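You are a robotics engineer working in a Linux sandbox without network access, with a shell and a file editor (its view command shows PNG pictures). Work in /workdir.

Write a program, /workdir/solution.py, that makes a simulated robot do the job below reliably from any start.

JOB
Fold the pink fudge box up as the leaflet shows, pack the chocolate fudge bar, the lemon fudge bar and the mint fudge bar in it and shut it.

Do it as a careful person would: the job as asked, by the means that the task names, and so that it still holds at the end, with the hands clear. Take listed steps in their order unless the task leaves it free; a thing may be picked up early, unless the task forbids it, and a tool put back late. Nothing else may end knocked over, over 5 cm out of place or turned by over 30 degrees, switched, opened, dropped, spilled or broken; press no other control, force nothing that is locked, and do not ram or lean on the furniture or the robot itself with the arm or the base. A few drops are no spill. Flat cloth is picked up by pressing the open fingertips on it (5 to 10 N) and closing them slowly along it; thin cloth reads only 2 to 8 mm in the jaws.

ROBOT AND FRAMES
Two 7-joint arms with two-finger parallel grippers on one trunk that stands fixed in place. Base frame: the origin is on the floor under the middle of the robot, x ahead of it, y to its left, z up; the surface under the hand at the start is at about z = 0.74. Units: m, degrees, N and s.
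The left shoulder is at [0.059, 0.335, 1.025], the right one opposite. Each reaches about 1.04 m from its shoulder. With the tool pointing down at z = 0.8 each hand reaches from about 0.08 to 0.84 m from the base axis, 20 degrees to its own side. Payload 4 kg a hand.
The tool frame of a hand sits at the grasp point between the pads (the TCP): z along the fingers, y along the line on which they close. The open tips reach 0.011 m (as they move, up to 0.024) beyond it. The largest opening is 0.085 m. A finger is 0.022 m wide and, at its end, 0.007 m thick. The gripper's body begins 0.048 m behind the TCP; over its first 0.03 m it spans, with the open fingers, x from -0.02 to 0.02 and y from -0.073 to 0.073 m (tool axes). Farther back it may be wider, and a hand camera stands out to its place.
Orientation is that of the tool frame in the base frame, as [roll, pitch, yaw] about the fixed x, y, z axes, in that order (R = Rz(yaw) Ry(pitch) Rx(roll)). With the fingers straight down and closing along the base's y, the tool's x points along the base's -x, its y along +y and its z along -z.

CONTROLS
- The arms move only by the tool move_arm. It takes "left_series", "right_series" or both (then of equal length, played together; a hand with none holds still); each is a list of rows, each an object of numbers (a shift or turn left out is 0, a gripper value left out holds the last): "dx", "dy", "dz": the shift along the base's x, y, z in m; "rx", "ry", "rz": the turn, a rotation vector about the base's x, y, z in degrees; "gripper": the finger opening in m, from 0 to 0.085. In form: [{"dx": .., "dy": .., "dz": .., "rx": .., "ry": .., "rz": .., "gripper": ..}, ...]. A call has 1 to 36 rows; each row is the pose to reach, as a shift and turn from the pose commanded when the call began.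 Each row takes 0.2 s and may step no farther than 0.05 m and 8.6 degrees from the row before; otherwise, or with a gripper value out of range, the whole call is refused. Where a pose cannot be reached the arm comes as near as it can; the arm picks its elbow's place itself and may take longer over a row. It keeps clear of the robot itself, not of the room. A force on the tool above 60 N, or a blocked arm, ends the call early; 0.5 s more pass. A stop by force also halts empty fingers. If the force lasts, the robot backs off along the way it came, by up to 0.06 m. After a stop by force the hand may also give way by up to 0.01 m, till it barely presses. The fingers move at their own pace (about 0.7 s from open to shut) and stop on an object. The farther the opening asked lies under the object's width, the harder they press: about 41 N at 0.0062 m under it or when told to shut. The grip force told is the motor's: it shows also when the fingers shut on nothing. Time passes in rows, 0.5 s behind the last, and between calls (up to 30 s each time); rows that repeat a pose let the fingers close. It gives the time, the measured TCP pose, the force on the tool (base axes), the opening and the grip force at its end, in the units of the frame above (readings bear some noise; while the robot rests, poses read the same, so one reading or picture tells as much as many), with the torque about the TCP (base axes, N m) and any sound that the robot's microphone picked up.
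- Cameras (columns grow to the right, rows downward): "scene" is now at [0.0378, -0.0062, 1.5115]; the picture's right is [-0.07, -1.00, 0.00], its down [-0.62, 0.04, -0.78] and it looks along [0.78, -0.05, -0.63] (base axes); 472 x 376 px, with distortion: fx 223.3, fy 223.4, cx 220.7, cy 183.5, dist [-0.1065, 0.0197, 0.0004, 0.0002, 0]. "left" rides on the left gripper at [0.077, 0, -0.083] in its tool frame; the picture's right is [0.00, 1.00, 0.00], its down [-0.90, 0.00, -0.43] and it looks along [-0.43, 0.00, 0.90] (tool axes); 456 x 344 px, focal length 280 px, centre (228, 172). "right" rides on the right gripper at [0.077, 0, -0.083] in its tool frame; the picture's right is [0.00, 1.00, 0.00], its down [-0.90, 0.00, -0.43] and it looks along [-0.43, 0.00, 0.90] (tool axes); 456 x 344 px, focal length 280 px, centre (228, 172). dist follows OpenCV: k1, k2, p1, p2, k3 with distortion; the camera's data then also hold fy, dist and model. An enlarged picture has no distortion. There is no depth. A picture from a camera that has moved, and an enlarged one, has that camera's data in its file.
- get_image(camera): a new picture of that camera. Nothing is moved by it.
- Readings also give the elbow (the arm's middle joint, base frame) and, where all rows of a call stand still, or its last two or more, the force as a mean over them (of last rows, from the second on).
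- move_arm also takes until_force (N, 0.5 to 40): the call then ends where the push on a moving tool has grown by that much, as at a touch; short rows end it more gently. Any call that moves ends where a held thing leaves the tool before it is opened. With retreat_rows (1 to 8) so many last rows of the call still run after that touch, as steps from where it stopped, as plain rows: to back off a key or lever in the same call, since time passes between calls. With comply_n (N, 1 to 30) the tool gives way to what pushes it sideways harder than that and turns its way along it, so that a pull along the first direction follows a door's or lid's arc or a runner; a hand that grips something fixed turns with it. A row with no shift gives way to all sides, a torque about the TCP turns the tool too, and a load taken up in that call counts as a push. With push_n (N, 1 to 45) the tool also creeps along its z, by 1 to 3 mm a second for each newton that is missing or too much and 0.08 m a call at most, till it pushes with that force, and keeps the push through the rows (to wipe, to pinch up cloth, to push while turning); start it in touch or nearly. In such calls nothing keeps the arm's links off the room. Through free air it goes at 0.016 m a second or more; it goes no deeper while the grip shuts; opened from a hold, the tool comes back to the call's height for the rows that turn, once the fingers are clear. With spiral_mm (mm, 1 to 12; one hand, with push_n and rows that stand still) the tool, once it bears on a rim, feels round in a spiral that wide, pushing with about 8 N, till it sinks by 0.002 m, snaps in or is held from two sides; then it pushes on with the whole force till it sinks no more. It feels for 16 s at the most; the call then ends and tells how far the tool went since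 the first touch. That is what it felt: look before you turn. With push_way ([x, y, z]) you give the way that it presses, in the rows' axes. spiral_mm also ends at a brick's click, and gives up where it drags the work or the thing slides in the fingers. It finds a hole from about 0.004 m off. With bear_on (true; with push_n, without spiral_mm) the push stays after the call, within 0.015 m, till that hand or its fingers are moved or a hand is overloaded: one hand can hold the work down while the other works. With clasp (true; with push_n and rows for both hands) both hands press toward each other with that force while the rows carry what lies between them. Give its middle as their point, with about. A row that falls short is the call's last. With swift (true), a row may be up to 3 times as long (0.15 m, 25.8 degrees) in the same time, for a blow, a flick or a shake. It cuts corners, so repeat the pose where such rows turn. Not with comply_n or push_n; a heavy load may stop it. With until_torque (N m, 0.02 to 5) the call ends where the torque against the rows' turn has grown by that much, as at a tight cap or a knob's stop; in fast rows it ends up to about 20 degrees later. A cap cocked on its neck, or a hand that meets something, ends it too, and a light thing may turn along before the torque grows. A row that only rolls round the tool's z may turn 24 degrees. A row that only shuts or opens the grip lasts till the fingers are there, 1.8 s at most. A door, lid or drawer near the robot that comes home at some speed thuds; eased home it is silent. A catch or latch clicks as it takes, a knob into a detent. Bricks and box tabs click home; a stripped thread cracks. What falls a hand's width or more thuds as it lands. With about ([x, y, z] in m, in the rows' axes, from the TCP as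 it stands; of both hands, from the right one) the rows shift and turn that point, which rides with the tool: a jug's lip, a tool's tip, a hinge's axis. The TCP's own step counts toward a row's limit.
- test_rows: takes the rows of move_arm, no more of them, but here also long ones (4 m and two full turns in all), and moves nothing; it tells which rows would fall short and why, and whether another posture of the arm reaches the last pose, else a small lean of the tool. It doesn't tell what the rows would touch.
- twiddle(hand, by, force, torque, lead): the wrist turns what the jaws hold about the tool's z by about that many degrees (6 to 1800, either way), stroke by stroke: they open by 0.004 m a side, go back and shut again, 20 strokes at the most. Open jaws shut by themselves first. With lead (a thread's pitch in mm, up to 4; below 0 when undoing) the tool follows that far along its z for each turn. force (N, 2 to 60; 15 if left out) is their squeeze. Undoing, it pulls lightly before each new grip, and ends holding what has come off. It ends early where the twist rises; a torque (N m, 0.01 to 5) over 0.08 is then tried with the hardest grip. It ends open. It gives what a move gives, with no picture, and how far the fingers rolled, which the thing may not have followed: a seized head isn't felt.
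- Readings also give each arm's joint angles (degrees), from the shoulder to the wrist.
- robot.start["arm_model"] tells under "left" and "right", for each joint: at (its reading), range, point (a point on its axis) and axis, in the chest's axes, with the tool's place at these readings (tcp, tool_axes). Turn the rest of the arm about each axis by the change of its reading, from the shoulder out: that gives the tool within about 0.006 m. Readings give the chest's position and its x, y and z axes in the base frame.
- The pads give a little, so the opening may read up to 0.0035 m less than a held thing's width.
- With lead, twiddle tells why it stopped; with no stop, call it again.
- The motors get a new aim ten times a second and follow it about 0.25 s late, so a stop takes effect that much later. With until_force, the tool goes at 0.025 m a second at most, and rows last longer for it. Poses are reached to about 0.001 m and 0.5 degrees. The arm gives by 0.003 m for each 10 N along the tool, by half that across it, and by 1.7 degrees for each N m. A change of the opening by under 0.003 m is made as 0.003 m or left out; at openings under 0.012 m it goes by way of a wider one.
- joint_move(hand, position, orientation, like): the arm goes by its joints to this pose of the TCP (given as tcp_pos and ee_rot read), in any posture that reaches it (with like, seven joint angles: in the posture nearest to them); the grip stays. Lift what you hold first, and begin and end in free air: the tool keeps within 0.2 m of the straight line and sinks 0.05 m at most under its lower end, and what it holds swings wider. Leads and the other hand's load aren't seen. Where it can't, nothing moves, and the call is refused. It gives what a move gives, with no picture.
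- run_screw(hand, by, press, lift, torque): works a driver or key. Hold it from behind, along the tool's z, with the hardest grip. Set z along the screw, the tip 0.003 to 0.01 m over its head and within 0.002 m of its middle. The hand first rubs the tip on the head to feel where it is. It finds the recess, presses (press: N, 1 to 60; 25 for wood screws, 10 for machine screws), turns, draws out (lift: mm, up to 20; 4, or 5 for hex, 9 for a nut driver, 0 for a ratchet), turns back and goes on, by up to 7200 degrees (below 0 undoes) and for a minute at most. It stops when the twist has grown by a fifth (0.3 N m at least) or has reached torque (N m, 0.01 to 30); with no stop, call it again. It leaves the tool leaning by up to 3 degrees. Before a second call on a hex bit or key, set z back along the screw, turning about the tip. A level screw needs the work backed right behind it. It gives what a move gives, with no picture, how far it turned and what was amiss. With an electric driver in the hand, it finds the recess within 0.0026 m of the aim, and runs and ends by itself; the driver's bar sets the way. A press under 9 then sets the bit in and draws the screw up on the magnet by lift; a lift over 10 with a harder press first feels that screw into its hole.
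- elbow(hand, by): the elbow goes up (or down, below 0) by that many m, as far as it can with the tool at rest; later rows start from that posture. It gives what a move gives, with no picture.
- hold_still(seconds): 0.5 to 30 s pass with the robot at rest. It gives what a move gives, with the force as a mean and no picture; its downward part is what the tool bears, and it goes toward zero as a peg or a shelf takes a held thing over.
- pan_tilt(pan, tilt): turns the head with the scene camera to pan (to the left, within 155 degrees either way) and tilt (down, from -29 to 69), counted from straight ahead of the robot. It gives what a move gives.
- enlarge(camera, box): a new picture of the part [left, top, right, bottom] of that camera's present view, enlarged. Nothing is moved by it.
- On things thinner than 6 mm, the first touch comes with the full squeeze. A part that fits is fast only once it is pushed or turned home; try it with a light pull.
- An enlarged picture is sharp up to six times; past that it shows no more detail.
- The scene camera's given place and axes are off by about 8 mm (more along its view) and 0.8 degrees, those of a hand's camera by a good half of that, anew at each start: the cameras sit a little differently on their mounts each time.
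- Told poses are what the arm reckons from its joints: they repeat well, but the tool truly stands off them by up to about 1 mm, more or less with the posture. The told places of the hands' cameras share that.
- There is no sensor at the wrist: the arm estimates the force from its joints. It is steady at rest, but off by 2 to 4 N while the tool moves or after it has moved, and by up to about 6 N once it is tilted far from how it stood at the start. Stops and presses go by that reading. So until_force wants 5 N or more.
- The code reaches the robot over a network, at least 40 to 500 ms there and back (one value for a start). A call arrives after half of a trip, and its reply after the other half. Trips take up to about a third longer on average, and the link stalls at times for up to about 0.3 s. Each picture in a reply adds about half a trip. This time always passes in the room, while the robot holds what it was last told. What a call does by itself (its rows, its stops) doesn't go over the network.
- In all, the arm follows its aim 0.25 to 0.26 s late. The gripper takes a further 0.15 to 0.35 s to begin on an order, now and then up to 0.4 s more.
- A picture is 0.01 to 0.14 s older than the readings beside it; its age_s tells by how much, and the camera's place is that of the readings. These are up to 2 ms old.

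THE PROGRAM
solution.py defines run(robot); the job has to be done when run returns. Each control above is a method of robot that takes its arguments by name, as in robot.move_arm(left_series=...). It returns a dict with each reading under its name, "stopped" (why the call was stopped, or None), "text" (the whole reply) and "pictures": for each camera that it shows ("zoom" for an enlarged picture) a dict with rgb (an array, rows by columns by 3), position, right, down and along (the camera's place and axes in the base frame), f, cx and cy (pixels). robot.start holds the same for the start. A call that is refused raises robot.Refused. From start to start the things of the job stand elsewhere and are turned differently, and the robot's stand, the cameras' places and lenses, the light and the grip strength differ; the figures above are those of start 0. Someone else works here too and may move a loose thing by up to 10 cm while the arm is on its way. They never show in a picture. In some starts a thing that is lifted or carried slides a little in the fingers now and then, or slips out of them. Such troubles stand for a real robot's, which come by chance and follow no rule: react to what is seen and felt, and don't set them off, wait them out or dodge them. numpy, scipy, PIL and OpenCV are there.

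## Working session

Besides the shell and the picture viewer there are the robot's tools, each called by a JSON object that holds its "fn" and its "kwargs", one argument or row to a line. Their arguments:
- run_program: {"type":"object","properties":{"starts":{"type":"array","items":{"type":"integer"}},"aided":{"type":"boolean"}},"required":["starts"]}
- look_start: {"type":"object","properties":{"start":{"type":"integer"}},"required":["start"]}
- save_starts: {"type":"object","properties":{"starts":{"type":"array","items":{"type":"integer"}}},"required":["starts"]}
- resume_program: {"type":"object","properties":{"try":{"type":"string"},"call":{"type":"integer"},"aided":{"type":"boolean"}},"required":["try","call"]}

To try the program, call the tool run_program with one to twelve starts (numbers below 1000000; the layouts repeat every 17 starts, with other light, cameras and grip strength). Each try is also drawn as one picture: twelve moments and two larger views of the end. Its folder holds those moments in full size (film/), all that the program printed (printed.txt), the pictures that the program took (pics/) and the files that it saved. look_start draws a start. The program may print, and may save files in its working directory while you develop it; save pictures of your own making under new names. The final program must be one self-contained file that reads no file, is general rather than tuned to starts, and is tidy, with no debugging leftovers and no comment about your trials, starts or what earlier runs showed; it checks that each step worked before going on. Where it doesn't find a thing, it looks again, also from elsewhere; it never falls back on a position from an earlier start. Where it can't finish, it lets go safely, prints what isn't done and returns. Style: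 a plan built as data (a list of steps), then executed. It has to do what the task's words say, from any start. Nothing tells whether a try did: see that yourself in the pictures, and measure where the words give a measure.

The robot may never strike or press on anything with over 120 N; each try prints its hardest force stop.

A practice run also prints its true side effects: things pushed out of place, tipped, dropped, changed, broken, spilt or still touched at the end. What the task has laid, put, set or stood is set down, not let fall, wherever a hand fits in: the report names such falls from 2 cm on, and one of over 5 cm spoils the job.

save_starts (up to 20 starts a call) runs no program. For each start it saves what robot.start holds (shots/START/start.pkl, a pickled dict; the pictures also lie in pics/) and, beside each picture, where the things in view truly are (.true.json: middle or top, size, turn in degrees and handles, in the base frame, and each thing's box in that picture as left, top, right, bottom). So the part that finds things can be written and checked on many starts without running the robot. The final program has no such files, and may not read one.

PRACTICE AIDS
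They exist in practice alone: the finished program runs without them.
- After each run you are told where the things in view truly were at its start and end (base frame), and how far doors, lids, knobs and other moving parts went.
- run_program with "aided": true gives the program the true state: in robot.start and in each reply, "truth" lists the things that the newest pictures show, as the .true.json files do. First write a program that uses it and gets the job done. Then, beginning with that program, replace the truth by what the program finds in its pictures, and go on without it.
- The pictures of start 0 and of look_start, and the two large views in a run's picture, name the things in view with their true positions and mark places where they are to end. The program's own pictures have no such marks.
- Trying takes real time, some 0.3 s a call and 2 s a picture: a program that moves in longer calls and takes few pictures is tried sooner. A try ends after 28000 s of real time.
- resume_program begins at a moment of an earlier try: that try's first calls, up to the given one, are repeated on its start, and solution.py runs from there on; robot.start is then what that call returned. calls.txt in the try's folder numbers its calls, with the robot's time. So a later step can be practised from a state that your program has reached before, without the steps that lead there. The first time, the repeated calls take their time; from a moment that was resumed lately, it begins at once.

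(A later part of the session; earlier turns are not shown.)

```bash
cd /workdir && cat src/c_card.py src/d_sight.py
```

```text
# ------------------------------------------------------------------ the card

PLACE = ("x", "y", "yaw")
TABLE = 0.74
CARD = 0.003
SIDE_X, EAR_Y, WING_X = 0.0816, 0.0833, 0.077          # the creases of the flat blank
FRONT_Y, TOP_Y, INNER_Y = -0.0866, -0.1377, -0.1444
BACK_Y, LID_Y, FLAP_Y = 0.0866, 0.1375, 0.3004
WALL, FLAP = 0.0508, 0.042                             # from a crease to the free edge


def across(*stations):
    """The outline through (half width, y) stations on both sides of the middle."""
    return [(x, y) for x, y in stations] + [(-x, y) for x, y in reversed(stations)]


class Panel:
    """A convex piece of the blank, hinged on its parent along the crease through `crease`."""

    def __init__(self, parent, crease, outward, outline):
        self.parent, self.crease, self.axis = parent, vec(*crease, 0), np.cross(vec(*outward, 0), Z)
        corners = np.array([(x, y, 0) for x, y in outline])
        if np.cross(corners[1] - corners[0], corners[2] - corners[1])[2] < 0:
            corners = corners[::-1]
        self.corners, self.runs = corners, np.roll(corners, -1, 0) - corners
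        self.normals = np.array([unit(np.cross(run, Z)) for run in self.runs])

    def covers(self, points, margin=0.0):
        return (points @ self.normals.T - (self.corners * self.normals).sum(1) < margin).all(-1)


def make_panels():
    panels = {
        "floor": Panel(None, (0, 0), (0, 1), across((SIDE_X, FRONT_Y), (SIDE_X, BACK_Y))),
        "front wall": Panel("floor", (0, FRONT_Y), (0, -1), across((0.083, TOP_Y), (0.083, FRONT_Y))),
        "wall top": Panel("front wall", (0, TOP_Y), (0, -1), across((0.078, INNER_Y), (0.078, TOP_Y))),
        "inner wall": Panel("wall top", (0, INNER_Y), (0, -1), across((0.0755, -0.1927), (0.078, INNER_Y))),
        "back wall": Panel("floor", (0, BACK_Y), (0, 1), across((0.083, BACK_Y), (0.083, LID_Y))),
        "lid": Panel("back wall", (0, LID_Y), (0, 1), across((WING_X, LID_Y), (WING_X, FLAP_Y))),
        "flap": Panel("lid", (0, FLAP_Y), (0, 1), across((0.071, FLAP_Y), (0.060, 0.342)))}
    side = [(SIDE_X, -EAR_Y), (0.132, -EAR_Y), (0.132, EAR_Y), (SIDE_X, EAR_Y)]
    ear = [(0.0838, EAR_Y), (0.130, EAR_Y), (0.130, 0.1228), (0.1196, 0.1418), (0.0838, 0.1418)]
    wing = [(WING_X, 0.144), (0.088, 0.1467), (0.100, 0.1575), (0.111, 0.173), (0.119, 0.190), (0.119, 0.277),
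            (WING_X, 0.2925)]
    tab = [(0.028, -0.195), (0.060, -0.195), (0.061, -0.1927), (0.027, -0.1927)]
    for where, sx in (("near", 1), ("far", -1)):
        panels[where + " side"] = Panel("floor", (sx * SIDE_X, 0), (sx, 0), [(sx * x, y) for x, y in side])
        panels[where + " wing"] = Panel("lid", (sx * WING_X, 0), (sx, 0), [(sx * x, y) for x, y in wing])
        panels[where + " tab"] = Panel("inner wall", (0, -0.1927), (0, -1), [(sx * x, y) for x, y in tab])
        for end, sy in (("front", -1), ("back", 1)):
            panels[f"{where} {end} ear"] = Panel(where + " side", (0, sy * EAR_Y), (0, sy),
                                                 [(sx * x, sy * y) for x, y in ear])
    return panels


def make_rim(panels):
    """Points along all outlines: their panel, place, outward normal and whether the card is cut there."""
    rim = []
    for index, panel in enumerate(panels.values()):
        for corner, run, normal in zip(panel.corners, panel.runs, panel.normals):
            count = int(np.linalg.norm(run) / 0.005)
            for k in range(1, count):
                point = corner + run * k / count
                cut = not any(other.covers(point + 0.0003 * normal) for other in panels.values())
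                rim.append((index, point, normal, cut))
    return [np.array(column) for column in zip(*rim)]


PANELS = make_panels()
RIM_PANEL, RIM_POINT, RIM_NORMAL, RIM_CUT = make_rim(PANELS)


def hangs_on(name, folds):
    """Whether this panel moves with one of these folds."""
    return name is not None and (name in folds or hangs_on(PANELS[name].parent, folds))


class Box:
    """Where the box lies (x, y, yaw), how far each panel is folded up, and whether the tray is tipped up
    because the back wall is held flat."""

    def __init__(self, values, mirror):
        self.values, self.mirror = {**dict.fromkeys(PANELS, 0.0), "tipped": False, **values}, mirror
        self.origin = vec(values["x"], values["y"], TABLE)
        self.axes = turn(Z, values["yaw"]) @ np.diag([mirror, 1, 1])

    def __getitem__(self, name):
        return self.values[name]

    def but(self, changes):
        return Box({**self.values, **changes}, self.mirror)

    def world(self, point):
        return self.origin + np.asarray(point) @ self.axes.T

    def local(self, point):
        return (point - self.origin) @ self.axes

    def toward(self, other, part):
        return self.but({name: self[name] + part * (other[name] - self[name]) for name in PLACE})

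    def distance(self, other):
        """How far the front or the flap would have to go to reach the other's place."""
        ends = np.array([INNER_Y * Y, FLAP_Y * Y])
        return np.linalg.norm(self.world(ends) - other.world(ends), axis=1).max()

    def frames(self):
        """For each panel the axes and the origin that take the flat blank's middle plane to the world."""
        tray = self.axes @ turn(X, -self["back wall"] * self["tipped"])
        frames = {None: (tray, self.world(CARD / 2 * Z) + (self.axes - tray) @ (BACK_Y * Y))}
        for name, panel in PANELS.items():
            axes, origin = frames[panel.parent]
            folded = axes @ turn(panel.axis, self[name])
            frames[name] = folded, origin + (axes - folded) @ panel.crease
        return [np.array(column) for column in zip(*(frames[name] for name in PANELS))]

    def edges(self):
        """Points along the edges of all panels."""
        axes, origins = self.frames()
        return origins[RIM_PANEL] + np.einsum("nij,nj->ni", axes[RIM_PANEL], RIM_POINT)

    def faces(self, eye):
        """As frames, but for the face of each panel that is seen from the eye."""
        axes, origins = self.frames()
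        facing = np.sign(((eye - origins) * axes[:, :, 2]).sum(1))
        return axes, origins + CARD / 2 * facing[:, None] * axes[:, :, 2]

    def outlines(self, eye):
        return [origin + panel.corners @ axes.T for panel, axes, origin in zip(PANELS.values(), *self.faces(eye))]

    def first_hit(self, eye, points):
        """How far along the rays from the eye to the points (1 at the points) the card is first met."""
        nearest = np.full(len(points), np.inf)
        for panel, axes, origin in zip(PANELS.values(), *self.faces(eye)):
            start, rays = (eye - origin) @ axes, (points - eye) @ axes
            part = -start[2] / np.where(np.abs(rays[:, 2]) < 1e-9, 1e-9, rays[:, 2])
            met = panel.covers(start + part[:, None] * rays, 0.0005) & (part > 0)
            nearest = np.where(met, np.minimum(nearest, part), nearest)
        return nearest


# ------------------------------------------------------------------ seeing the card

def sample(image, pixels, outside=0):
    """The image's values at an array of (column, row) places."""
    flat = np.clip(pixels, -1e4, 1e4).astype(np.float32).reshape(len(pixels), -1, 2)
    values = cv2.remap(image, flat, None, cv2.INTER_LINEAR, borderValue=outside)
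    return values.reshape(pixels.shape[:-1] + image.shape[2:])


def fill(image, corners, value=1):
    cv2.fillConvexPoly(image, np.round(np.clip(corners, -1e4, 1e4) * 16).astype(np.int32), value, shift=4)


class View:
    """A picture with its camera. `error` is how the camera truly sits: a shift and a turn in its own axes."""

    def __init__(self, picture, error, blockers=()):
        self.picture = picture
        self.correct(error)
        self.rgb = picture["rgb"].astype(np.float32)
        smooth = cv2.GaussianBlur(self.rgb, (0, 0), 0.7)
        light = smooth.mean(-1) + 15
        pink = smooth @ np.float32([1, -1.7, 0.7]) * np.sqrt(np.median(light) / light)
        ground, card = np.percentile(pink, [25, 96])
        self.pink = (pink - np.float32(ground)) / np.float32(max(card - ground, 35))
        self.clear = np.ones(pink.shape, np.float32)
        for centre, radius in blockers:
            depth = (centre - self.eye) @ self.axes[:, 2]
            if depth > radius:
                pixel = self.project(centre)
                slant = np.linalg.norm(centre - self.eye) / depth
                if slant < 2.5:
                    cv2.circle(self.clear, (int(pixel[0]), int(pixel[1])), int(picture["f"] * radius * slant / depth), 0, -1)

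    def correct(self, error):
        told = np.array([self.picture[k] for k in ("right", "down", "along")]).T
        self.eye, self.axes = self.picture["position"] + told @ error[:3], told @ turn(error[3:], 1)

    def project(self, points):
        seen = (points - self.eye) @ self.axes
        x, y = (seen[..., k] / np.maximum(seen[..., 2], 1e-3) for k in (0, 1))
        if "dist" in self.picture:
            k1, k2, p1, p2, k3 = self.picture["dist"]
            r = x * x + y * y
            bend = 1 + r * (k1 + r * (k2 + r * k3))
            x, y = x * bend + 2 * p1 * x * y + p2 * (r + 2 * x * x), y * bend + p1 * (r + 2 * y * y) + 2 * p2 * x * y
        f = self.picture["f"]
        return np.stack([self.picture["cx"] + f * x, self.picture["cy"] + self.picture.get("fy", f) * y], -1) - 0.5

    def rim(self, box, chosen=slice(None)):
        axes, origins = box.faces(self.eye)
        axes = axes[RIM_PANEL[chosen]]
        points = origins[RIM_PANEL[chosen]] + np.einsum("nij,nj->ni", axes, RIM_POINT[chosen])
        return points, np.einsum("nij,nj->ni", axes, RIM_NORMAL[chosen]), axes[:, :, 2]

    def borders(self, box):
        """The rim points at which the pink should be seen to end: their numbers, pixels and outward normals."""
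        points, outward, upward = self.rim(box)
        sight = (points - self.eye) / np.linalg.norm(points - self.eye, axis=1)[:, None]
        square = np.abs((sight * upward).sum(1))
        shown = (box.first_hit(self.eye, points) > 0.995) & (square > 0.12)
        free = np.isinf(box.first_hit(self.eye, points + outward * (0.004 / np.maximum(square, 0.3))[:, None]))
        flutes = RIM_CUT & ((sight * outward).sum(1) < -0.45) & (box.first_hit(self.eye, points + 0.005 * outward) > 1.01)
        pixels = self.project(points)
        run = self.project(points + 0.001 * np.cross(upward, outward)) - pixels
        normals = run[:, ::-1] * [1, -1] / np.linalg.norm(run, axis=1)[:, None].clip(1e-6)
        normals *= np.sign(((self.project(points + 0.001 * outward) - pixels) * normals).sum(1))[:, None]
        clear = np.minimum(sample(self.clear, pixels + 4 * normals), sample(self.clear, pixels - 4 * normals)) > 0.99
        chosen = np.flatnonzero(shown & (free | flutes) & clear)
        return chosen, pixels[chosen], normals[chosen]

    def falls(self, pixels, normals, offsets):
        """How much the pink falls off, outward, at these offsets from each pixel."""
        line = pixels[:, None] + offsets[:, None] * normals[:, None]
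        along = (normals[:, ::-1] * [1, -1])[:, None]
        return sum(sample(self.pink, line + k * along - normals[:, None]) -
                   sample(self.pink, line + k * along + normals[:, None]) for k in (-1, 0, 1)) / 3

    def match(self, box, window):
        """Where the pink truly ends near each border: numbers of rim points, pixels and normals."""
        chosen, pixels, normals = self.borders(box)
        if not len(chosen):
            return chosen, pixels, normals
        offsets = np.arange(-window, window + 0.1, 0.5)
        falls = self.falls(pixels, normals, offsets)
        best = np.argmax(falls * (1 - 0.5 * np.abs(offsets) / window), 1).clip(1, len(offsets) - 2)
        before, peak, after = (falls[np.arange(len(best)), best + k] for k in (-1, 0, 1))
        offset = offsets[best] + 0.25 * np.clip((after - before) / np.maximum(2 * peak - before - after, 1e-6), -2, 2)
        good = peak > 0.15
        return chosen[good], (pixels + offset[:, None] * normals)[good], normals[good]

    def misfit(self, box, matches):
        chosen, pixels, normals = matches
        return ((self.project(self.rim(box, chosen)[0]) - pixels) * normals).sum(1)

    def support(self, box):
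        """For each border, from 0 to 1, how clearly the picture has it."""
        chosen, pixels, normals = self.borders(box)
        if not len(chosen):
            return chosen, np.zeros(0)
        return chosen, np.clip(self.falls(pixels, normals, np.arange(-1.5, 1.6, 0.75)).max(1) / 0.3, 0, 1)

    def score(self, box):
        return (self.support(box)[1] - 0.45).sum()

    def trusts(self, box):
        support = self.support(box)[1]
        return len(support) > 35 and support.mean() > 0.56

    def fit(self, box, names=PLACE, windows=(10, 5, 3), unsure=()):
        """The box with the named values adjusted so that its borders, but for those of the unsure folds, lie on the picture's."""
        scales = np.array([0.01 if name in "xy" else 5.0 for name in names])
        sure = np.array([not hangs_on(name, unsure) for name in PANELS])[RIM_PANEL]
        for window in windows:
            matches, start = self.match(box, window), box
            matches = [column[sure[matches[0]]] for column in matches]
            if len(matches[0]) < 20:
                break

            def moved(by):
                return start.but({name: start[name] + step for name, step in zip(names, by * scales)})

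            box = moved(least_squares(lambda by: np.r_[self.misfit(moved(by), matches), 0.5 * by], np.zeros(len(names)),
                                      bounds=(-2, 2), loss="soft_l1", f_scale=window / 8, max_nfev=12).x)
        return box

    def search(self, box, yaws):
        """The place on the table, at one of these yaws, where the box's shape best covers the pink."""
        plan = Plan(0.005)
        pixels = self.project(plan.points)
        pink = (np.clip(sample(self.pink, pixels) * 4 - 1, 0, 1) * 2 - 1) * sample(self.clear, pixels)
        pink = cv2.copyMakeBorder(pink, 40, 40, 40, 40, cv2.BORDER_CONSTANT)
        best = (-np.inf, box)
        for yaw in yaws:
            trial = box.but({"yaw": yaw})
            shadows = [plan.cell(self.eye + (o - self.eye) * ((TABLE - self.eye[2]) / (o[:, 2:] - self.eye[2])))
                       for o in trial.outlines(self.eye)]
            low, high = np.vstack(shadows).min(0), np.vstack(shadows).max(0)
            shape = np.zeros(np.ceil(high - low + 1).astype(int)[::-1], np.float32)
            for shadow in shadows:
                fill(shape, shadow - low)
            _, score, _, corner = cv2.minMaxLoc(cv2.matchTemplate(pink, shape, cv2.TM_CCORR))
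            dy, dx = (np.array(corner) - 40 - low) * plan.pitch
            best = max(best, (score, trial.but({"x": box["x"] + dx, "y": box["y"] + dy})), key=lambda b: b[0])
        return best[1]

    def measure(self, box, folds, states):
        """The box as it is seen: its place, the best of these states, and the angles of the named folds."""
        unsure = set(folds).union(*states)
        boxes = [self.fit(start, unsure=unsure) for start in (box, self.search(box, box["yaw"] + np.arange(-15, 16, 5)))]
        trials = [box.but(state) for box in boxes for state in states]
        for name in folds:
            trials += [trial.but({name: angle}) for trial in boxes for angle in range(-6, 112, 3)]
        best = max(trials, key=lambda trial: self.score(trial) - sum(0.02 * abs(trial[name] - box[name]) for name in folds))
        springy = {"back wall"} if 5 < best["back wall"] < 80 else set()
        return self.fit(best, PLACE + tuple(sorted(springy.union(folds))), (5, 3, 3))


class Plan:
    """A grid over the table top, rows along x and columns along y."""

    LOW, HIGH = vec(0.25, -0.65), vec(1.0, 0.65)

    def __init__(self, pitch):
        self.pitch = pitch
        x, y = np.meshgrid(*(np.arange(low, high, pitch) for low, high in zip(self.LOW, self.HIGH)), indexing="ij")
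        self.points = np.stack([x, y, np.full_like(x, TABLE)], -1)

    def cell(self, points):
        return ((points[..., :2] - self.LOW) / self.pitch)[..., ::-1]


def calibrate(box, views, spreads, move_box):
    """From one camera's views of the flat blank: where the blank lies, and how the camera truly sits."""
    scales = np.r_[0.01, 0.01, 1.0, np.repeat(spreads, 3)]
    weights = np.r_[np.full(3, 0.1 if move_box else 1e4), np.full(6, 2.0)]

    def apply(guess):
        values = guess * scales
        for view in views:
            view.correct(values[3:])
        return box.but({name: box[name] + by for name, by in zip(PLACE, values)}), values[3:]

    def misfit(guess):
        trial = apply(guess)[0]
        return np.concatenate([view.misfit(trial, found) for view, found in zip(views, matches)] + [guess * weights])

    guess = np.zeros(len(scales))
    matches = [view.match(view.fit(view.search(box, box["yaw"] + np.arange(-4, 5, 2))), 5) for view in views]
    for window in (5, 3, 3):
        guess = least_squares(misfit, guess, loss="soft_l1", f_scale=0.5, max_nfev=15).x
        matches = [view.match(apply(guess)[0], window) for view in views]
    return apply(guess)
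```

```bash
cd /workdir && cat src/e_table.py src/g_run.py dbg.py sh2.sh ed.py
```

```text
# ------------------------------------------------------------------ seeing the table and the bars

BAR = vec(0.105, 0.034, 0.026)
BAR_END = 0.027                     # the coloured part on either side of the label
FLAVOURS = {"chocolate": (-40, 26, 0.26, -3.0, -0.35),     # hue, its spread, strength, darkest, brightest
            "lemon": (-83, 22, 0.34, -0.9, 3.0),
            "mint": (-138, 30, 0.17, -0.7, 3.0)}
Bar = namedtuple("Bar", "at yaw eye")                       # as seen from the eye, if it lies flat on the table


def lie_alike(bar, other, within):
    """Whether both ends of the bar lie within about this distance of the other's."""
    return bar is not None and max(np.linalg.norm(bar.at - other.at), abs(sin(bar.yaw - other.yaw)) * BAR[0] / 2) < within


def ramp(value, low, high):
    return np.clip((value - low) / (high - low), 0, 1)


def block(first, last, width, height=0.0):
    return np.array([(x, y, z) for x in (first, last) for y in (-width / 2, width / 2) for z in (0, height)])


class Overhead:
    """A view laid flat on the table."""

    def __init__(self, view, pitch):
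        self.eye, self.plan = view.eye, Plan(pitch)
        pixels = view.project(self.plan.points)
        self.seen = sample(view.clear, pixels) > 0.99
        self.pink = sample(view.pink, pixels)
        self.light = np.log(sample(cv2.GaussianBlur(view.rgb, (0, 0), 0.6), pixels) + 8)

    def shadow(self, points):
        """The outline in the grid of what the points' hull hides."""
        flat = self.eye + (points - self.eye) * ((TABLE - self.eye[2]) / (points[:, 2:] - self.eye[2]))
        return cv2.convexHull(self.plan.cell(flat).astype(np.float32))[:, 0]

    def hidden_by(self, box, margin):
        hidden = np.zeros(self.seen.shape, np.uint8)
        for outline in box.outlines(self.eye):
            fill(hidden, self.shadow(outline))
        return cv2.dilate(hidden, np.ones((2 * round(margin / self.plan.pitch) + 1,) * 2, np.uint8)) > 0

    def edge(self, box):
        """How far ahead the table's near edge is: where the dark floor ends."""
        x, y = self.plan.points[:, 0, 0], self.plan.points[0, :, 1]
        light = np.where(self.seen & ~self.hidden_by(box, 0.005), self.light[..., 1], np.nan)[:, np.abs(y) < 0.3]
        rises = np.ma.median(np.ma.masked_invalid(light[2:] - light[:-2]), axis=1).filled(0)
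        return x[1 + np.argmax(rises * (x[1:-1] < box["x"]))]

    def clutter(self, box, edge):
        """Where something stands on the table: it differs from its surroundings both along x and along y."""
        bare = self.seen & ~self.hidden_by(box, 0.005) & (self.plan.points[..., 0] > edge + 0.008)
        light, reach = np.where(bare[..., None], self.light, np.nan), round(0.1 / self.plan.pitch)
        odd = []
        for axis in (0, 1):
            padded = np.pad(light, [(reach * (k == axis),) * 2 for k in range(3)], constant_values=np.nan)
            around = np.sort(np.lib.stride_tricks.sliding_window_view(padded, 2 * reach + 1, axis)[..., ::2])
            usual = np.take_along_axis(around, np.isfinite(around).sum(-1, keepdims=True) // 2, -1)[..., 0]
            change = np.nan_to_num(light - usual)
            odd.append(np.abs(change[..., 1]) + 2 * np.ptp(change, axis=-1))
        found = (cv2.blur(np.minimum(*odd), (2, 2)) > 0.3) & bare
        return cv2.morphologyEx(found.astype(np.uint8), cv2.MORPH_OPEN, np.ones((2, 2), np.uint8)) > 0

    def likeness(self, flavour, edge):
        """From 0 to 1, how much each place has the colour of this bar's wrapper."""
        table = self.seen & (self.plan.points[..., 0] > edge)
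        bare = table & (self.pink < 0.25) & (np.abs(self.plan.points[..., 0] - edge - 0.19) < 0.18)
        red, green, blue = np.moveaxis(self.light - np.median(self.light[bare if bare.any() else table], axis=0), -1, 0)
        hue, spread, strength, darkest, brightest = FLAVOURS[flavour]
        off = np.abs(wrap(np.degrees(np.arctan2(blue - green, red - green)) - hue))
        return (table * ramp(off, spread + 10, spread - 10) * ramp(np.hypot(red - green, blue - green) / strength, 0.3, 0.7) *
                ramp(green, darkest - 0.1, darkest + 0.1) * ramp(green, brightest + 0.1, brightest - 0.1)).astype(np.float32)

    def find_bar(self, flavour, edge):
        """The bar that shows as two coloured ends with a label between them, or None."""
        like = self.likeness(flavour, edge)
        size = 2 * round(0.07 / self.plan.pitch) + 1

        def mean_over(image, yaw, *shape):
            kernel = np.zeros((size, size), np.float32)
            corners = (block(*shape) @ turn(Z, yaw).T)[:, 1::-1] / self.plan.pitch + size // 2
            fill(kernel, cv2.convexHull(corners.astype(np.float32))[:, 0])
            return cv2.filter2D(image, -1, kernel / kernel.sum())

        best, not_label = (0.3, None, 0), np.maximum(like, ramp(self.pink, 0.3, 0.7))
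        for yaw in range(0, 180, 10):
            ends = np.minimum(*(mean_over(like, way, 0.03, 0.05, 0.028) for way in (yaw, yaw + 180)))
            score = ends - mean_over(not_label, yaw, -0.015, 0.015, 0.025)
            best = max(best, (score.max(), np.unravel_index(score.argmax(), score.shape), yaw), key=lambda b: b[0])
        _, cell, yaw = best
        if cell is None:
            return None
        start = self.plan.points[cell] + (self.eye - self.plan.points[cell]) * BAR[2] / 2 / (self.eye[2] - TABLE)

        def cover(guess):
            cuts = vec(-1, -1, 1, 1) * BAR[0] / 2 + vec(0, 1, -1, 0) * BAR_END
            parts = [(block(*cuts[k:k + 2], *BAR[1:]) @ turn(Z, yaw + 10 * guess[2]).T + vec(*(start[:2] + 0.01 * guess[:2]), TABLE),
                      coloured) for k, coloured in enumerate((1, 0, 1))]
            inside = np.zeros(like.shape, np.uint8)
            for corners, coloured in sorted(parts, key=lambda part: -np.linalg.norm(part[0].mean(0) - self.eye)):
                fill(inside, self.shadow(corners), coloured)
            return (self.seen * (0.45 - like))[inside > 0].sum()

        guess = minimize(cover, np.zeros(3), method="Nelder-Mead",
                         options={"initial_simplex": np.r_[-0.3 * np.ones((1, 3)), 0.6 * np.eye(3)], "maxfev": 70}).x
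        return Bar(vec(*(start[:2] + 0.01 * guess[:2]), TABLE), yaw + 10 * guess[2], self.eye)


# ------------------------------------------------------------------ the plan

ATTEMPTS = 5
PLAN = [
    ("find the blank", Job.survey),
    ("make room for folding the tray", Job.place, TRAY_ROOM),
    ("fold the far side up", Job.fold_side, "far side"),
    ("fold the near side up", Job.fold_side, "near side"),
    ("turn the near front ear in", Job.fold_ear, "near front ear"),
    ("turn the far front ear in", Job.fold_ear, "far front ear"),
    ("turn the near back ear in", Job.fold_ear, "near back ear"),
    ("turn the far back ear in", Job.fold_ear, "far back ear"),
    ("fold the front wall up", Job.fold_front_wall),
    ("roll the inner wall over and lock it", Job.roll_inner_wall),
    ("make room for folding the lid", Job.place, LID_ROOM),
    ("fold the back wall up", Job.fold_back_wall),
    ("fold the far wing in", Job.fold_wing, "far wing"),
    ("fold the near wing in", Job.fold_wing, "near wing"),
    ("fold the flap in", Job.fold_flap),
    ("pack the chocolate fudge bar", Job.pack, "chocolate", -0.026, -0.034, 5),
    ("pack the lemon fudge bar", Job.pack, "lemon", 0.022, -0.002, 0),
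    ("pack the mint fudge bar", Job.pack, "mint", 0.05, 0.046, -5),
    ("raise the lid", Job.raise_lid),
    ("shut the lid", Job.shut),
]


def attempt(job, title, action, *details):
    try:
        action(job, *details)
        return True
    except (Trouble, job.hands.robot.Refused) as trouble:
        print(f"Could not {title}: {trouble}.")
        return False


def carry_out(job, *step):
    """Try one step, clearing the hands away after each attempt that fails; tells whether it worked."""
    for _ in range(ATTEMPTS):
        if attempt(job, *step):
            return True
        attempt(job, "take the hands away", Job.let_go)
    return False


def run(robot):
    job = Job(robot)
    for done, step in enumerate(PLAN):
        if not carry_out(job, *step):
            print("Not done:", "; ".join(title for title, *_ in PLAN[done:]) + ".")
            return
    print("The box is folded, packed and shut.")


# ---------------- development wrapper
import pickle, time, traceback, builtins
np.set_printoptions(precision=1,suppress=True,linewidth=200,legacy="1.25")
class D: n=0; T={}; log=[]; states={}; f=None; job=None; step=''; fresh={}
def dprint(*a):
    D.f.write(' '.join(map(str,a))+'\n'); D.f.flush()
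def tangles(job):
    out={}
    near='right' if job.box is None or job.box.mirror==1 else 'left'
    for n,t in D.T.items():
        if 'now' in t and n.startswith('pink fudge box '):
            k=n[15:].replace('lid wing','wing').replace('lid flap','flap').replace(near,'near').replace('left','far').replace('right','far')
            out[k]=t['now']
    return out
def ab(n): return n if n in('lid','flap') else ''.join(w[0] for w in n.split())+('' if n not in('far wing',) else 'g')
def tbox(job):
    t=D.T.get('pink fudge box')
    if not t: return None
    ta=tangles(job); c=vec(*t['centre'])-job.box['tipped']*job.box.axes[:,1]*BACK_Y*(1-cos(ta.get('back wall',25)))
    return Box({'x':c[0],'y':c[1],'yaw':job.box['yaw']+wrap(t['yaw']-job.box['yaw']),'tipped':job.box['tipped'],**ta},job.box.mirror)
def status(job):
    b=job.box and tbox(job)
    if not b: return ''
    s=f"err {job.box.local(b.origin)[:2]*1000} {b['yaw']-job.box['yaw']:.1f} "+' '.join(f'{ab(k)}={v:.0f}' for k,v in tangles(job).items() if abs(v)>1.5)
    for f in FLAVOURS:
        t=D.T.get(f+' fudge bar')
        if t and np.abs(b.local(vec(*t['centre']))[:2]).max()<.1: s+=f" {f[:2]}{(b.local(vec(*t['centre']))*1000).round()}/{wrap(t['yaw']-b['yaw'],180):.0f}/{t['tilt']}"
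    return s
_call=Hands.call
def call(self,control,**a):
    r=_call(self,control,**a); D.n+=1
    for t in r.get('truth',[]): D.T[t['name']]=t; D.fresh[t['name']]=D.n
    if control in('move_arm','hold_still') and D.job and D.job.box:
        hs=[h for h in SIDE if h+'_series' in a] or D.last; D.last=hs; b=D.job.box
        s=' '.join(f"{h[0]} {(b.local(self.tip(h))*1000).round()} g{self.pose(h).grip*1000:.0f}/{r[h+'_grip_force']:.0f} F{(vec(*r[h+'_force'])@b.axes).round()}" for h in hs)
        ex=' | '.join(l for l in r['text'].split('\n') if not l.startswith(('time_s','left_','right_','chest','head','left joints','right joints','stops so far')))
        dprint(f'   [{D.n}]',s,status(D.job),ex[:200])
    if control in('move_arm','joint_move'):
        D.j.write(f'{D.n} '+' '.join(f"{h[0]} {np.round(r[h+'_joint angles']).astype(int)} {np.round(r[h+'_tcp_pos'],2).tolist()}" for h in SIDE if h+'_series' in a or a.get('hand')==h)+'\n'); D.j.flush()
    return r
D.last=[]
Hands.call=call
_view=View.__init__
def vinit(self,picture,error,blockers=()):
    _view(self,picture,error,blockers)
    if D.f: D.log.append(dict(n=D.n,step=D.step,pic=picture,error=error,spheres=blockers,T=dict(D.T),fresh=dict(D.fresh),box=D.job.box and (D.job.box.values,D.job.box.mirror),edge=D.job.edge))
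View.__init__=vinit
_look=Bench.look
def look(self,*folds,**k):
    try: v=_look(self,*folds,**k)
    except Trouble:
        dprint(f'  L[{D.n}] FAILED',status(self))
        if not(SOFT and tbox(self)): raise
        self.box=tbox(self); return None
    su=v.support(self.box)[1]; ta=tangles(self)
    dprint(f'  L[{D.n}]',f'sup {len(su)} {su.mean():.2f}',' '.join(f'{k} {self.box[k]:.0f}/{ta.get(k,-99):.0f}' for k in folds+(('front wall','back wall','lid') if k else ())),status(self))
    if SOFT and tbox(self):
        self.box=self.box.but({k:ta[k] for k in folds if k in ta})
        if self.edge and self.box.distance(tbox(self))>0.007: dprint('  L REPLACED'); self.box=self.box.but({k:tbox(self)[k] for k in PLACE})
    return v
Bench.look=look
_find=Overhead.find_bar
def find(self,flavour,edge):
    q=_find(self,flavour,edge); t=D.T.get(flavour+' fudge bar')
    dprint(f'  B[{D.n}]',flavour,q and (q.at[:2]*1000).round(),q and t and f"err {((q.at-t['centre'])[:2]*1000).round()} {wrap(q.yaw-t['yaw'],180):.0f}")
    return q
Overhead.find_bar=find
_grasp=Job.choose_grasp
def grasp(self,*a):
    g=_grasp(self,*a); dprint('  G',g); return g
Job.choose_grasp=grasp
_best=Bench.best_place
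def best(self,room):
    g=_best(self,room); dprint('  P',[round(self.box[k],3) for k in PLACE],'->',[round(g[k],3) for k in PLACE],'edge',self.edge); return g
Bench.best_place=best
def print(*a): dprint('!!',*a); builtins.print(f'[{D.n}]',*a)
def run(robot):
    D.f=open('dbg.txt','w'); D.j=open('joints.txt','w'); first=0; job=Job(robot); D.job=job
    if RESUME:
        import glob
        first=RESUME[1]; ss=[pickle.load(open(f,'rb')) for f in glob.glob(f'/workdir/runs/{RESUME[0]}*/states.pkl')]
        f=job.hands.call('get_image',camera='scene')['pictures']['scene']['f']
        s=min((s[first] for s in ss if first in s),key=lambda s:abs(s['overview']['f']-f))
        D.n,D.T=s['n']+1,s['T']; job.box=Box(*s['box']); job.errors,job.edge,job.holding=s['errors'],s['edge'],s['holding']
        job.overview=View(s['overview'],job.errors['scene']); job.hands.bearing=s['bearing']; job.hands.aim={h:Pose(*p) for h,p in s['aim'].items()}
        job.__dict__.update(s.get('more',{}))
    try:
        for k,step in list(enumerate(PLAN))[first:LAST]:
            if k: D.states[k]=dict(n=D.n,T=dict(D.T),box=(job.box.values,job.box.mirror),errors=dict(job.errors),edge=job.edge,holding=job.holding,overview=job.overview.picture,bearing=set(job.hands.bearing),aim={h:tuple(p) for h,p in job.hands.aim.items()},more={k:v for k,v in job.__dict__.items() if k in('packed','locked')})
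            D.step=step[0]; dprint(f'S{k} [{D.n}] t={job.hands.reading["time_s"]:.0f}',step[0])
            if not carry_out(job,*step): print('GAVE UP at',k,step[0]); break
        else: print('finished')
    except Exception:
        print(traceback.format_exc()[-700:])
    print(f't={job.hands.reading["time_s"]:.0f}',status(job))
    pickle.dump(D.states,open('states.pkl','wb')); pickle.dump(D.log,open('log.pkl','wb'))
#!/bin/bash
W=400 /workdir/show.sh "$@" | sed -E 's/ (nbe|fbe|nfe|ffe|ns|fs|iw|wt|fw)=(8[4-9]|9[0-4])\b//g; s/ (nw|fwg)=9[2-5]//g; s/ flap=5[3-7]//; s/ bw=2[2-7]//' | cut -c1-${W:-190}
B='src/b_hands.py'; C='src/c_card.py'; Dd='src/d_sight.py'; T='src/e_table.py'; F='src/f_job.py'; G='src/g_run.py'
def sub(f,a,b):
    s=open(f).read(); assert s.count(a)==1,(f,a,s.count(a)); open(f,'w').write(s.replace(a,b))
def between(f,a,b,new):
    s=open(f).read(); i=s.index(a); j=s.index(b,i); open(f,'w').write(s[:i]+new+s[j:])
```

```bash
cd /workdir && sed -n 1,340p src/f_job.py
```

```text
# ------------------------------------------------------------------ the work

FRONT, BACK = -1, 1                 # the ends of the box, and the hands that work there
HOVER = 0.08
ASIDE = -0.15                       # where a bar can be laid down, before the front wall

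# What the hands need round the box: areas (x from, x to, y from, y to) that have to be free,
# and poses (ends whose hand may take it, fingertip, lean) that have to be in reach.
Room = namedtuple("Room", "areas poses")
TRAY_ROOM = Room([(-0.17, 0.14, -0.15, 0.15), (-0.08, 0.08, -0.23, 0.345), (-0.12, 0.12, 0.15, 0.3)],
                 [((FRONT, BACK), (-0.151, 0, HOVER), 0), ((FRONT,), (-0.128, -0.125, HOVER), -12),
                  ((BACK,), (-0.128, 0.125, HOVER), 12), ((FRONT,), (0, -0.06, HOVER), 15)])
LID_ROOM = Room([(-0.09, 0.09, -0.18, 0.19), (-0.155, 0.155, 0.19, 0.31), (-0.06, 0.06, 0.31, 0.4)],
                [((BACK,), (-0.138, 0.25, HOVER), 0), ((BACK,), (0.082, 0.025, 0.11), -10),
                 ((BACK,), (0.079, 0.133, 0.144), -30), ((BACK,), (0, -0.026, 0.12), 35),
                 ((FRONT,), (0, 0.21, 0.12), -35)])

# How a hand holds a bar: its turn about the upright, and its lean across and along the bar.
Grasp = namedtuple("Grasp", "hand yaw across along")

# How the front wall stands with its top bent, when the inner wall has sprung back, and when that stays down.
BENT, SPRUNG, ROLLED = ({"front wall": wall, "wall top": top, "inner wall": inner}
                        for wall, top, inner in ((31, 46, 0), (52, 53, 63), (90, 90, 89)))

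# How the lid lies when it is shut, and how it may stand when it has sprung back.
SHUT = {"back wall": 88, "lid": 92, "flap": 87}
AJAR = [{"back wall": wall, "lid": lid, "flap": 60} for wall in range(30, 91, 5) for lid in range(0, 76, 5)]


def ray(angle):
    """In the box's (y, z) plane: the direction at this angle from +y."""
    return vec(0, cos(angle), sin(angle))


def tool_pose(box, tip, lean, camera, grip):
    """The fingertips at this place of the box frame, the tool leaning toward +y, its camera to the given side."""
    axes = tool_axes(box.axes @ -ray(90 - lean), box.axes @ camera)
    return Pose(box.world(tip) - axes[:, 2] * fingertips(grip), axes, grip)


def gripping(pose, grip):
    return pose._replace(grip=grip)


class Bench:
    """The robot at the table: what it knows of the box, and how it looks, holds and lets go."""

    def __init__(self, robot):
        self.hands = Hands(robot)
        self.errors = {camera: np.zeros(6) for camera in ("scene", *SIDE)}
        self.box = self.edge = self.overview = self.holding = None

    def hand(self, end):
        return "left" if self.box.axes[1, 1] * end > 0 else "right"

    def pose(self, tip, lean, camera=-X, grip=0.0):
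        return tool_pose(self.box, tip, lean, camera, grip)

    def view(self, camera):
        picture = self.hands.call("get_image", camera=camera)["pictures"][camera]
        return View(picture, self.errors[camera], self.hands.spheres(camera))

    def close_up(self, points, margin=8):
        """The scene camera's view, enlarged round these points."""
        pixels, size = self.overview.project(np.asarray(points)), vec(*self.overview.rgb.shape[1::-1])
        half = size * min(((np.ptp(pixels, axis=0) / 2 + margin) / size).max(), 0.5)
        middle = np.clip((pixels.min(0) + pixels.max(0)) / 2, half, size - half)
        part = [int(side) for side in np.r_[middle - half, middle + half]]
        picture = self.hands.call("enlarge", camera="scene", box=part)["pictures"]["zoom"]
        return View(picture, self.errors["scene"], self.hands.spheres("scene"))

    def table_view(self):
        return self.close_up([vec(x, y, TABLE) for x in (0.5, 0.9) for y in (-0.45, 0.45)])

    def box_view(self):
        return self.close_up(np.vstack(self.box.outlines(self.overview.eye)))

    def turn_head(self, pan):
        self.hands.call("pan_tilt", pan=pan, tilt=55)
        self.overview = self.view("scene")

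    def look(self, *folds, states=({},)):
        """Measure where the box now lies, which of these states it is in, and how far the named panels are folded."""
        for again in (False, True):
            if again:
                wide = self.table_view()
                self.box = wide.fit(wide.search(self.box, self.box["yaw"] + np.arange(-45, 46, 5)))
            view = self.box_view()
            box = view.measure(self.box, folds, states)
            if view.trusts(box):
                self.box = box
                return view
        raise Trouble("the box is not seen as expected")

    def expect(self, name, usual, least):
        """Look whether a panel now stands as it should."""
        self.box = self.box.but({name: usual})
        self.look(name)
        if self.box[name] < least:
            raise Trouble(f"the {name} stands at {self.box[name]:.0f} degrees only")

    def hover(self, poses):
        """Bring hands to the poses that poses() gives for the box, following the box if it is moved meanwhile."""
        for _ in range(3):
            before = self.box
            for hand, pose in poses().items():
                self.hands.come_down_to(hand, pose)
            self.look()
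            if self.box.distance(before) < 0.01:
                return
        raise Trouble("the box does not lie still")

    def hold(self, end, y, lean):
        """Keep the box pressed to the table at (0, y) with the closed fingers of this end's hand."""
        if self.holding == (end, y, lean):
            return
        self.clear_away()
        hand = self.hand(end)

        def pose(height):
            return self.pose((0, y, height), end * lean, end * Y)

        self.hover(lambda: {hand: pose(0.1)})
        self.hands.move(hand, [pose(0.018), pose(0.008)], step=0.02)
        self.hands.bear(hand, 32)
        self.box = self.box.but({"tipped": y > LID_Y})
        self.look(*["back wall"] if self.box["tipped"] else [])
        if np.linalg.norm(self.box.local(self.hands.tip(hand)) - vec(0, y, CARD)) > 0.02:
            raise Trouble("the holding hand is not where it should be")
        self.holding = (end, y, lean)

    def clear_away(self):
        self.holding = None
        for hand in sorted(SIDE, key=lambda hand: hand in self.hands.bearing):
            self.hands.park(hand)
        self.box = self.box and self.box.but({"tipped": False})

    def let_go(self):
        """Set down a held bar, open whatever pinches the card, and take both hands out of the way."""
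        for hand in filter(self.hands.holds, SIDE):
            self.hands.settle(hand)
            pose = self.hands.pose(hand)
            if pose.grip > 0.02:
                self.hands.move(hand, [shifted(self.hands.aim[hand], (TABLE + 0.008 - self.hands.tip(hand)[2]) * Z)], until_force=7)
            self.hands.move(hand, [gripping(self.hands.aim[hand], pose.grip + 0.012)] * 2)
        self.clear_away()

    def survey(self):
        """Find the blank, measure it from close by with a hand camera, and set the scene camera right by it."""
        self.clear_away()
        for pan in (0, 25, -25):
            self.turn_head(pan)
            box = self.overview.search(Box({"x": 0.55, "y": 0, "yaw": 0}, 1), np.arange(0, 360, 5))
            self.box = self.overview.fit(Box(box.values, -np.sign(cos(box["yaw"]))))
            if self.overview.trusts(self.box):
                break
        else:
            raise Trouble("no flat pink blank is seen")
        self.look()
        before, over = self.box, self.box.world((0, 0.05, 0.24))
        hand, views = "left" if over[1] > 0 else "right", []
        over = vec(min(over[0], 0.53), SIDE[hand] * max(abs(over[1]), 0.02), over[2])
        for roll in (-75, 0, 75):
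            self.hands.travel(hand, Pose(over + 0.0008 * roll * Y, turn(Z, roll) @ DOWN, 0))
            views.append(self.view(hand))
        self.hands.park(hand)
        scene = self.look()
        if self.box.distance(before) > 0.003:
            raise Trouble("the blank was moved while it was measured")
        box, self.errors[hand] = calibrate(self.box, views, (0.005, 0.5), move_box=True)
        if not all(view.trusts(box) for view in views):
            raise Trouble("the hand camera's pictures of the blank do not agree")
        self.box, self.errors["scene"] = calibrate(box, [scene], (0.008, 0.8), move_box=False)
        self.overview.correct(self.errors["scene"])
        self.edge = Overhead(self.overview, 0.005).edge(self.box)

    def best_place(self, room):
        """The nearest place with this room round it, square to the table's edge and with the near panels over that."""
        top = Overhead(self.table_view(), 0.004)
        apart = cv2.distanceTransform(np.uint8(~top.clutter(self.box, self.edge)), cv2.DIST_L2, 5) * top.plan.pitch
        crowded = (ramp(apart, 0.03, 0) ** 2).astype(np.float32)
        needed = np.array([(x, y, 0) for x0, x1, y0, y1 in room.areas for x in span(x0, x1, 0.01) for y in span(y0, y1, 0.01)])

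        def cost(box):
            crowding = sum(weight * sample(crowded, top.plan.cell(self.box.toward(box, part).world(needed))).sum()
                           for part, weight in ((1, 1), (0.5, 0.2)))
            stretches = [min(self.hands.stretch(self.hand(end), tool_pose(box, tip, lean, -X, 0)) for end in ends)
                         for ends, tip, lean in room.poses]
            return crowding + 300 * np.maximum(np.array(stretches) - REACH + 0.02, 0).sum() + 10 * abs(box["y"] - self.box["y"])

        square = {"x": self.edge + 0.093, "yaw": 180 * round(self.box["yaw"] / 180)}
        return min((self.box.but({**square, "y": self.box["y"] + y}) for y in span(-0.25, 0.25, 0.01)), key=cost)

    def place(self, room):
        """Draw the box, with one hand on its floor and one on its lid, to where there is this room."""
        self.clear_away()
        self.look()
        goal = self.best_place(room)

        spots = {end: y * Y for end, y in ((FRONT, 0 if self.box["front wall"] else TOP_Y), (BACK, 0.28))}

        def poses(box, heights):
            return {self.hand(end): tool_pose(box, spot + height * Z, 0, end * Y, 0)
                    for (end, spot), height in zip(spots.items(), np.broadcast_to(heights, 2))}

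        def there():
            return self.box.distance(goal) < 0.015 and np.abs(self.box.local(goal.world([0 * Y, 0.25 * Y]))[:, 0]).max() < 0.006

        for _ in range(5):
            if there():
                return
            self.hover(lambda: poses(self.box, HOVER))
            ways = np.array([goal.world(spot) - self.box.world(spot) for spot in spots.values()])
            far = np.linalg.norm(ways, axis=1).max()
            pressed = (0.003 * ways[:, 0] - 0.007 * np.linalg.norm(ways, axis=1)) / far    # harder where it has to pull far
            path = [self.box.toward(goal, part) for part in span(0, 1 + 0.004 / far, 0.012 / far)]
            self.hands.move_together([poses(self.box, 0.015)] * 2)
            self.hands.move_together([poses(box, pressed) for box in path[:1] + path + path[-1:]], step=0.015)
            self.hands.move_together([poses(goal, 0.015), poses(goal, HOVER)], step=0.02)
            self.box = goal
            self.look()
        raise Trouble("the box does not follow the hands")


class Job(Bench):
    """The steps of folding, packing and shutting."""

    def sweep(self, hand, name, along, length, most, seconds, camera=-X):
        """Fold a panel over with the side of the fingers, which lifts it by pressing against its edge."""
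        outward = np.cross(Z, PANELS[name].axis)
        crease = PANELS[name].crease + along * np.abs(PANELS[name].axis)
        rim = self.box.world(crease + length * outward)
        bottom = -0.005 if rim[0] < self.edge - 0.015 else -0.001
        sag = 0.35 * unit(self.hands.shoulder[hand] - rim) @ self.box.axes @ outward   # the arm sinks as it pushes outward
        start = self.box[name] if self.box[name] > 12 else 0
        centre, press = 0.0, 0.011

        def pose(out, height):
            return self.pose(crease + (out + HALF_FINGER) * outward + height * Z, 0, camera, 0.02)

        def arc(angle):
            radius = length - np.interp(angle, (0, 12, 30, 70), (press, press + 0.003, press + 0.003, 0.009))
            low = np.interp(angle, (30, 70), (bottom + sag * press, -0.0015))
            return pose(centre + radius * cos(angle), low + radius * sin(angle))

        out, low = length * cos(start), bottom + (length - press) * sin(start)
        self.hands.come_down_to(hand, self.hands.in_reach(hand, pose(out + 0.008, HOVER)))
        self.hands.move(hand, [pose(out + 0.008, low + 0.015)] * 2, step=0.025)
        self.hands.move(hand, [pose(out + 0.008, low)] * 2, step=0.003)
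        if self.hands.tip(hand)[2] - TABLE > low + 0.003:       # there is a table under it after all
            bottom = -0.001
        self.hands.move(hand, [pose(out, max(low, bottom))])
        for probe in range(0 if start else 4):
            self.hands.move(hand, [arc(0)] * 2, step=0.004)
            given = (self.box.local(self.hands.tip(hand)) - crease) @ outward - HALF_FINGER - (centre + length - press)
            if given > press - 0.002:
                centre += given - press
                break
            if probe == 3:
                raise Trouble(f"the edge of the {name} is not felt")
            centre -= 1.5 * (press - given)
        self.hands.move(hand, [arc(angle) for angle in span(start, most, 6)])
        self.hands.wait(seconds)
        self.hands.move(hand, [arc(angle) for angle in span(most, 0.45 * most, 14)] + [pose(0.045, 0.04), pose(0.045, HOVER)])
        self.hands.park(hand)

    def fold_side(self, name):
        end = min((FRONT, BACK), key=lambda end: self.hands.stretch(self.hand(end), self.pose((-0.15, 0, 0), 0)))
        self.hold(-end, -0.02 * end, 35)
        self.sweep(self.hand(end), name, 0.02 * end, WALL, 150, 8)
        self.box = self.box.but({ear: -10 for ear, panel in PANELS.items() if panel.parent == name})
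        self.expect(name, 86, 74)

    def fold_ear(self, name):
        """Turn an ear in, with the closed fingers going round its crease."""
        side, end = np.sign(PANELS[name].corners[0, :2])
        self.hold(-end, -0.02 * end, 25)
        hand = self.hand(end)

        def pose(x, y, height):
            return self.pose((side * x, end * y, height), 12 * end)

        def peg(angle, height=0.018):
            off = CARD / 2 + HALF_FINGER * abs(cos(angle)) + 0.007 * sin(angle)
            return pose(SIDE_X - 0.042 * sin(angle) + off * cos(angle), EAR_Y + 0.042 * cos(angle) + off * sin(angle), height)

        self.hands.come_down_to(hand, pose(0.128, 0.125, HOVER))
        self.hands.move(hand, [pose(0.128, 0.125, 0.018)] + [peg(angle) for angle in span(0, 152, 9.5)])
        self.hands.wait(6)
        self.hands.move(hand, [peg(angle) for angle in span(152, 70, 14)] + [peg(70, HOVER)])
        self.hands.park(hand)
        self.expect(name, 90, 65)

    def swing(self, end, tip, lean, crease, way, last, seconds):
        """Pinch an upright panel at tip and swing it about the crease along x, through the stations of the way
        (angle, height of the crease) and back to the last angle."""
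        self.clear_away()
        hand = self.hand(end)

        def pose(angle, up=0.0, grip=0.0):
            hinge = vec(0, crease, CARD / 2)
            place = hinge + turn(X, angle) @ (tip - hinge) + (up + 0.002 * min(abs(angle) / 10, 1)) * Z
            return self.pose(place, lean - angle, turn(X, angle) @ (-end * Y), grip)

        self.hover(lambda: {hand: pose(0, 0.05, 0.04)})
        if self.hands.move(hand, [pose(0, 0, 0.04)], until_force=9):
            raise Trouble("the fingers met something on their way down")
        self.pinch(hand, pose(0, 0, 0.04))
        self.hands.move(hand, [pose(*station) for station in way], step=0.012)
        self.hands.wait(seconds)
        self.hands.move(hand, [pose(angle) for angle in span(way[-1][0], last, 5)] +
                        [pose(last), pose(last, 0, 0.04), pose(last, 0, 0.04), pose(last, 0.09, 0.04)])
        self.hands.park(hand)

    def pinch(self, hand, pose):
        self.hands.move(hand, [pose] + [gripping(pose, 0)] * 2)
        if not 0.001 < self.hands.pose(hand).grip < 0.008:
            raise Trouble("the fingers did not get the card")

    def fold_front_wall(self):
        """Tip the tray steeply onto the blank's front edge and lower it, so that the table folds the front wall."""
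        tilts = [(angle, max(angle - 6, 0)) for angle in span(0, 48, 4)] + [(58, 42), (68, 37), (75, 28), (75, 0)]
        way = [(angle, 0.105 * sin(slope)) for angle, slope in tilts]
        self.swing(FRONT, vec(SIDE_X + 0.001, -0.052, 0.02), 10, FRONT_Y, way, 0, 5)
        self.expect("front wall", 39, 30)

    def fold_back_wall(self):
        """Tip the tray over its back, so that the table folds the back wall."""
        self.swing(BACK, vec(SIDE_X + 0.001, 0.035, 0.02), -10, BACK_Y, [(-angle,) for angle in span(0, 75, 5)], 0, 5)
        self.expect("back wall", 27, 13)

    def bend_wall_top(self, hand):
        """Pinch the inner wall and the narrow wall top together, and bend both over at the front wall's upper crease."""
        wall = self.box["front wall"]

        def pose(top, grip, back=0.0):
            lowered = wall - 0.2 * top
            tip = vec(0, FRONT_Y, CARD / 2) + 0.0511 * ray(180 - lowered) + (0.0025 + back) * ray(180 - lowered - top)
```

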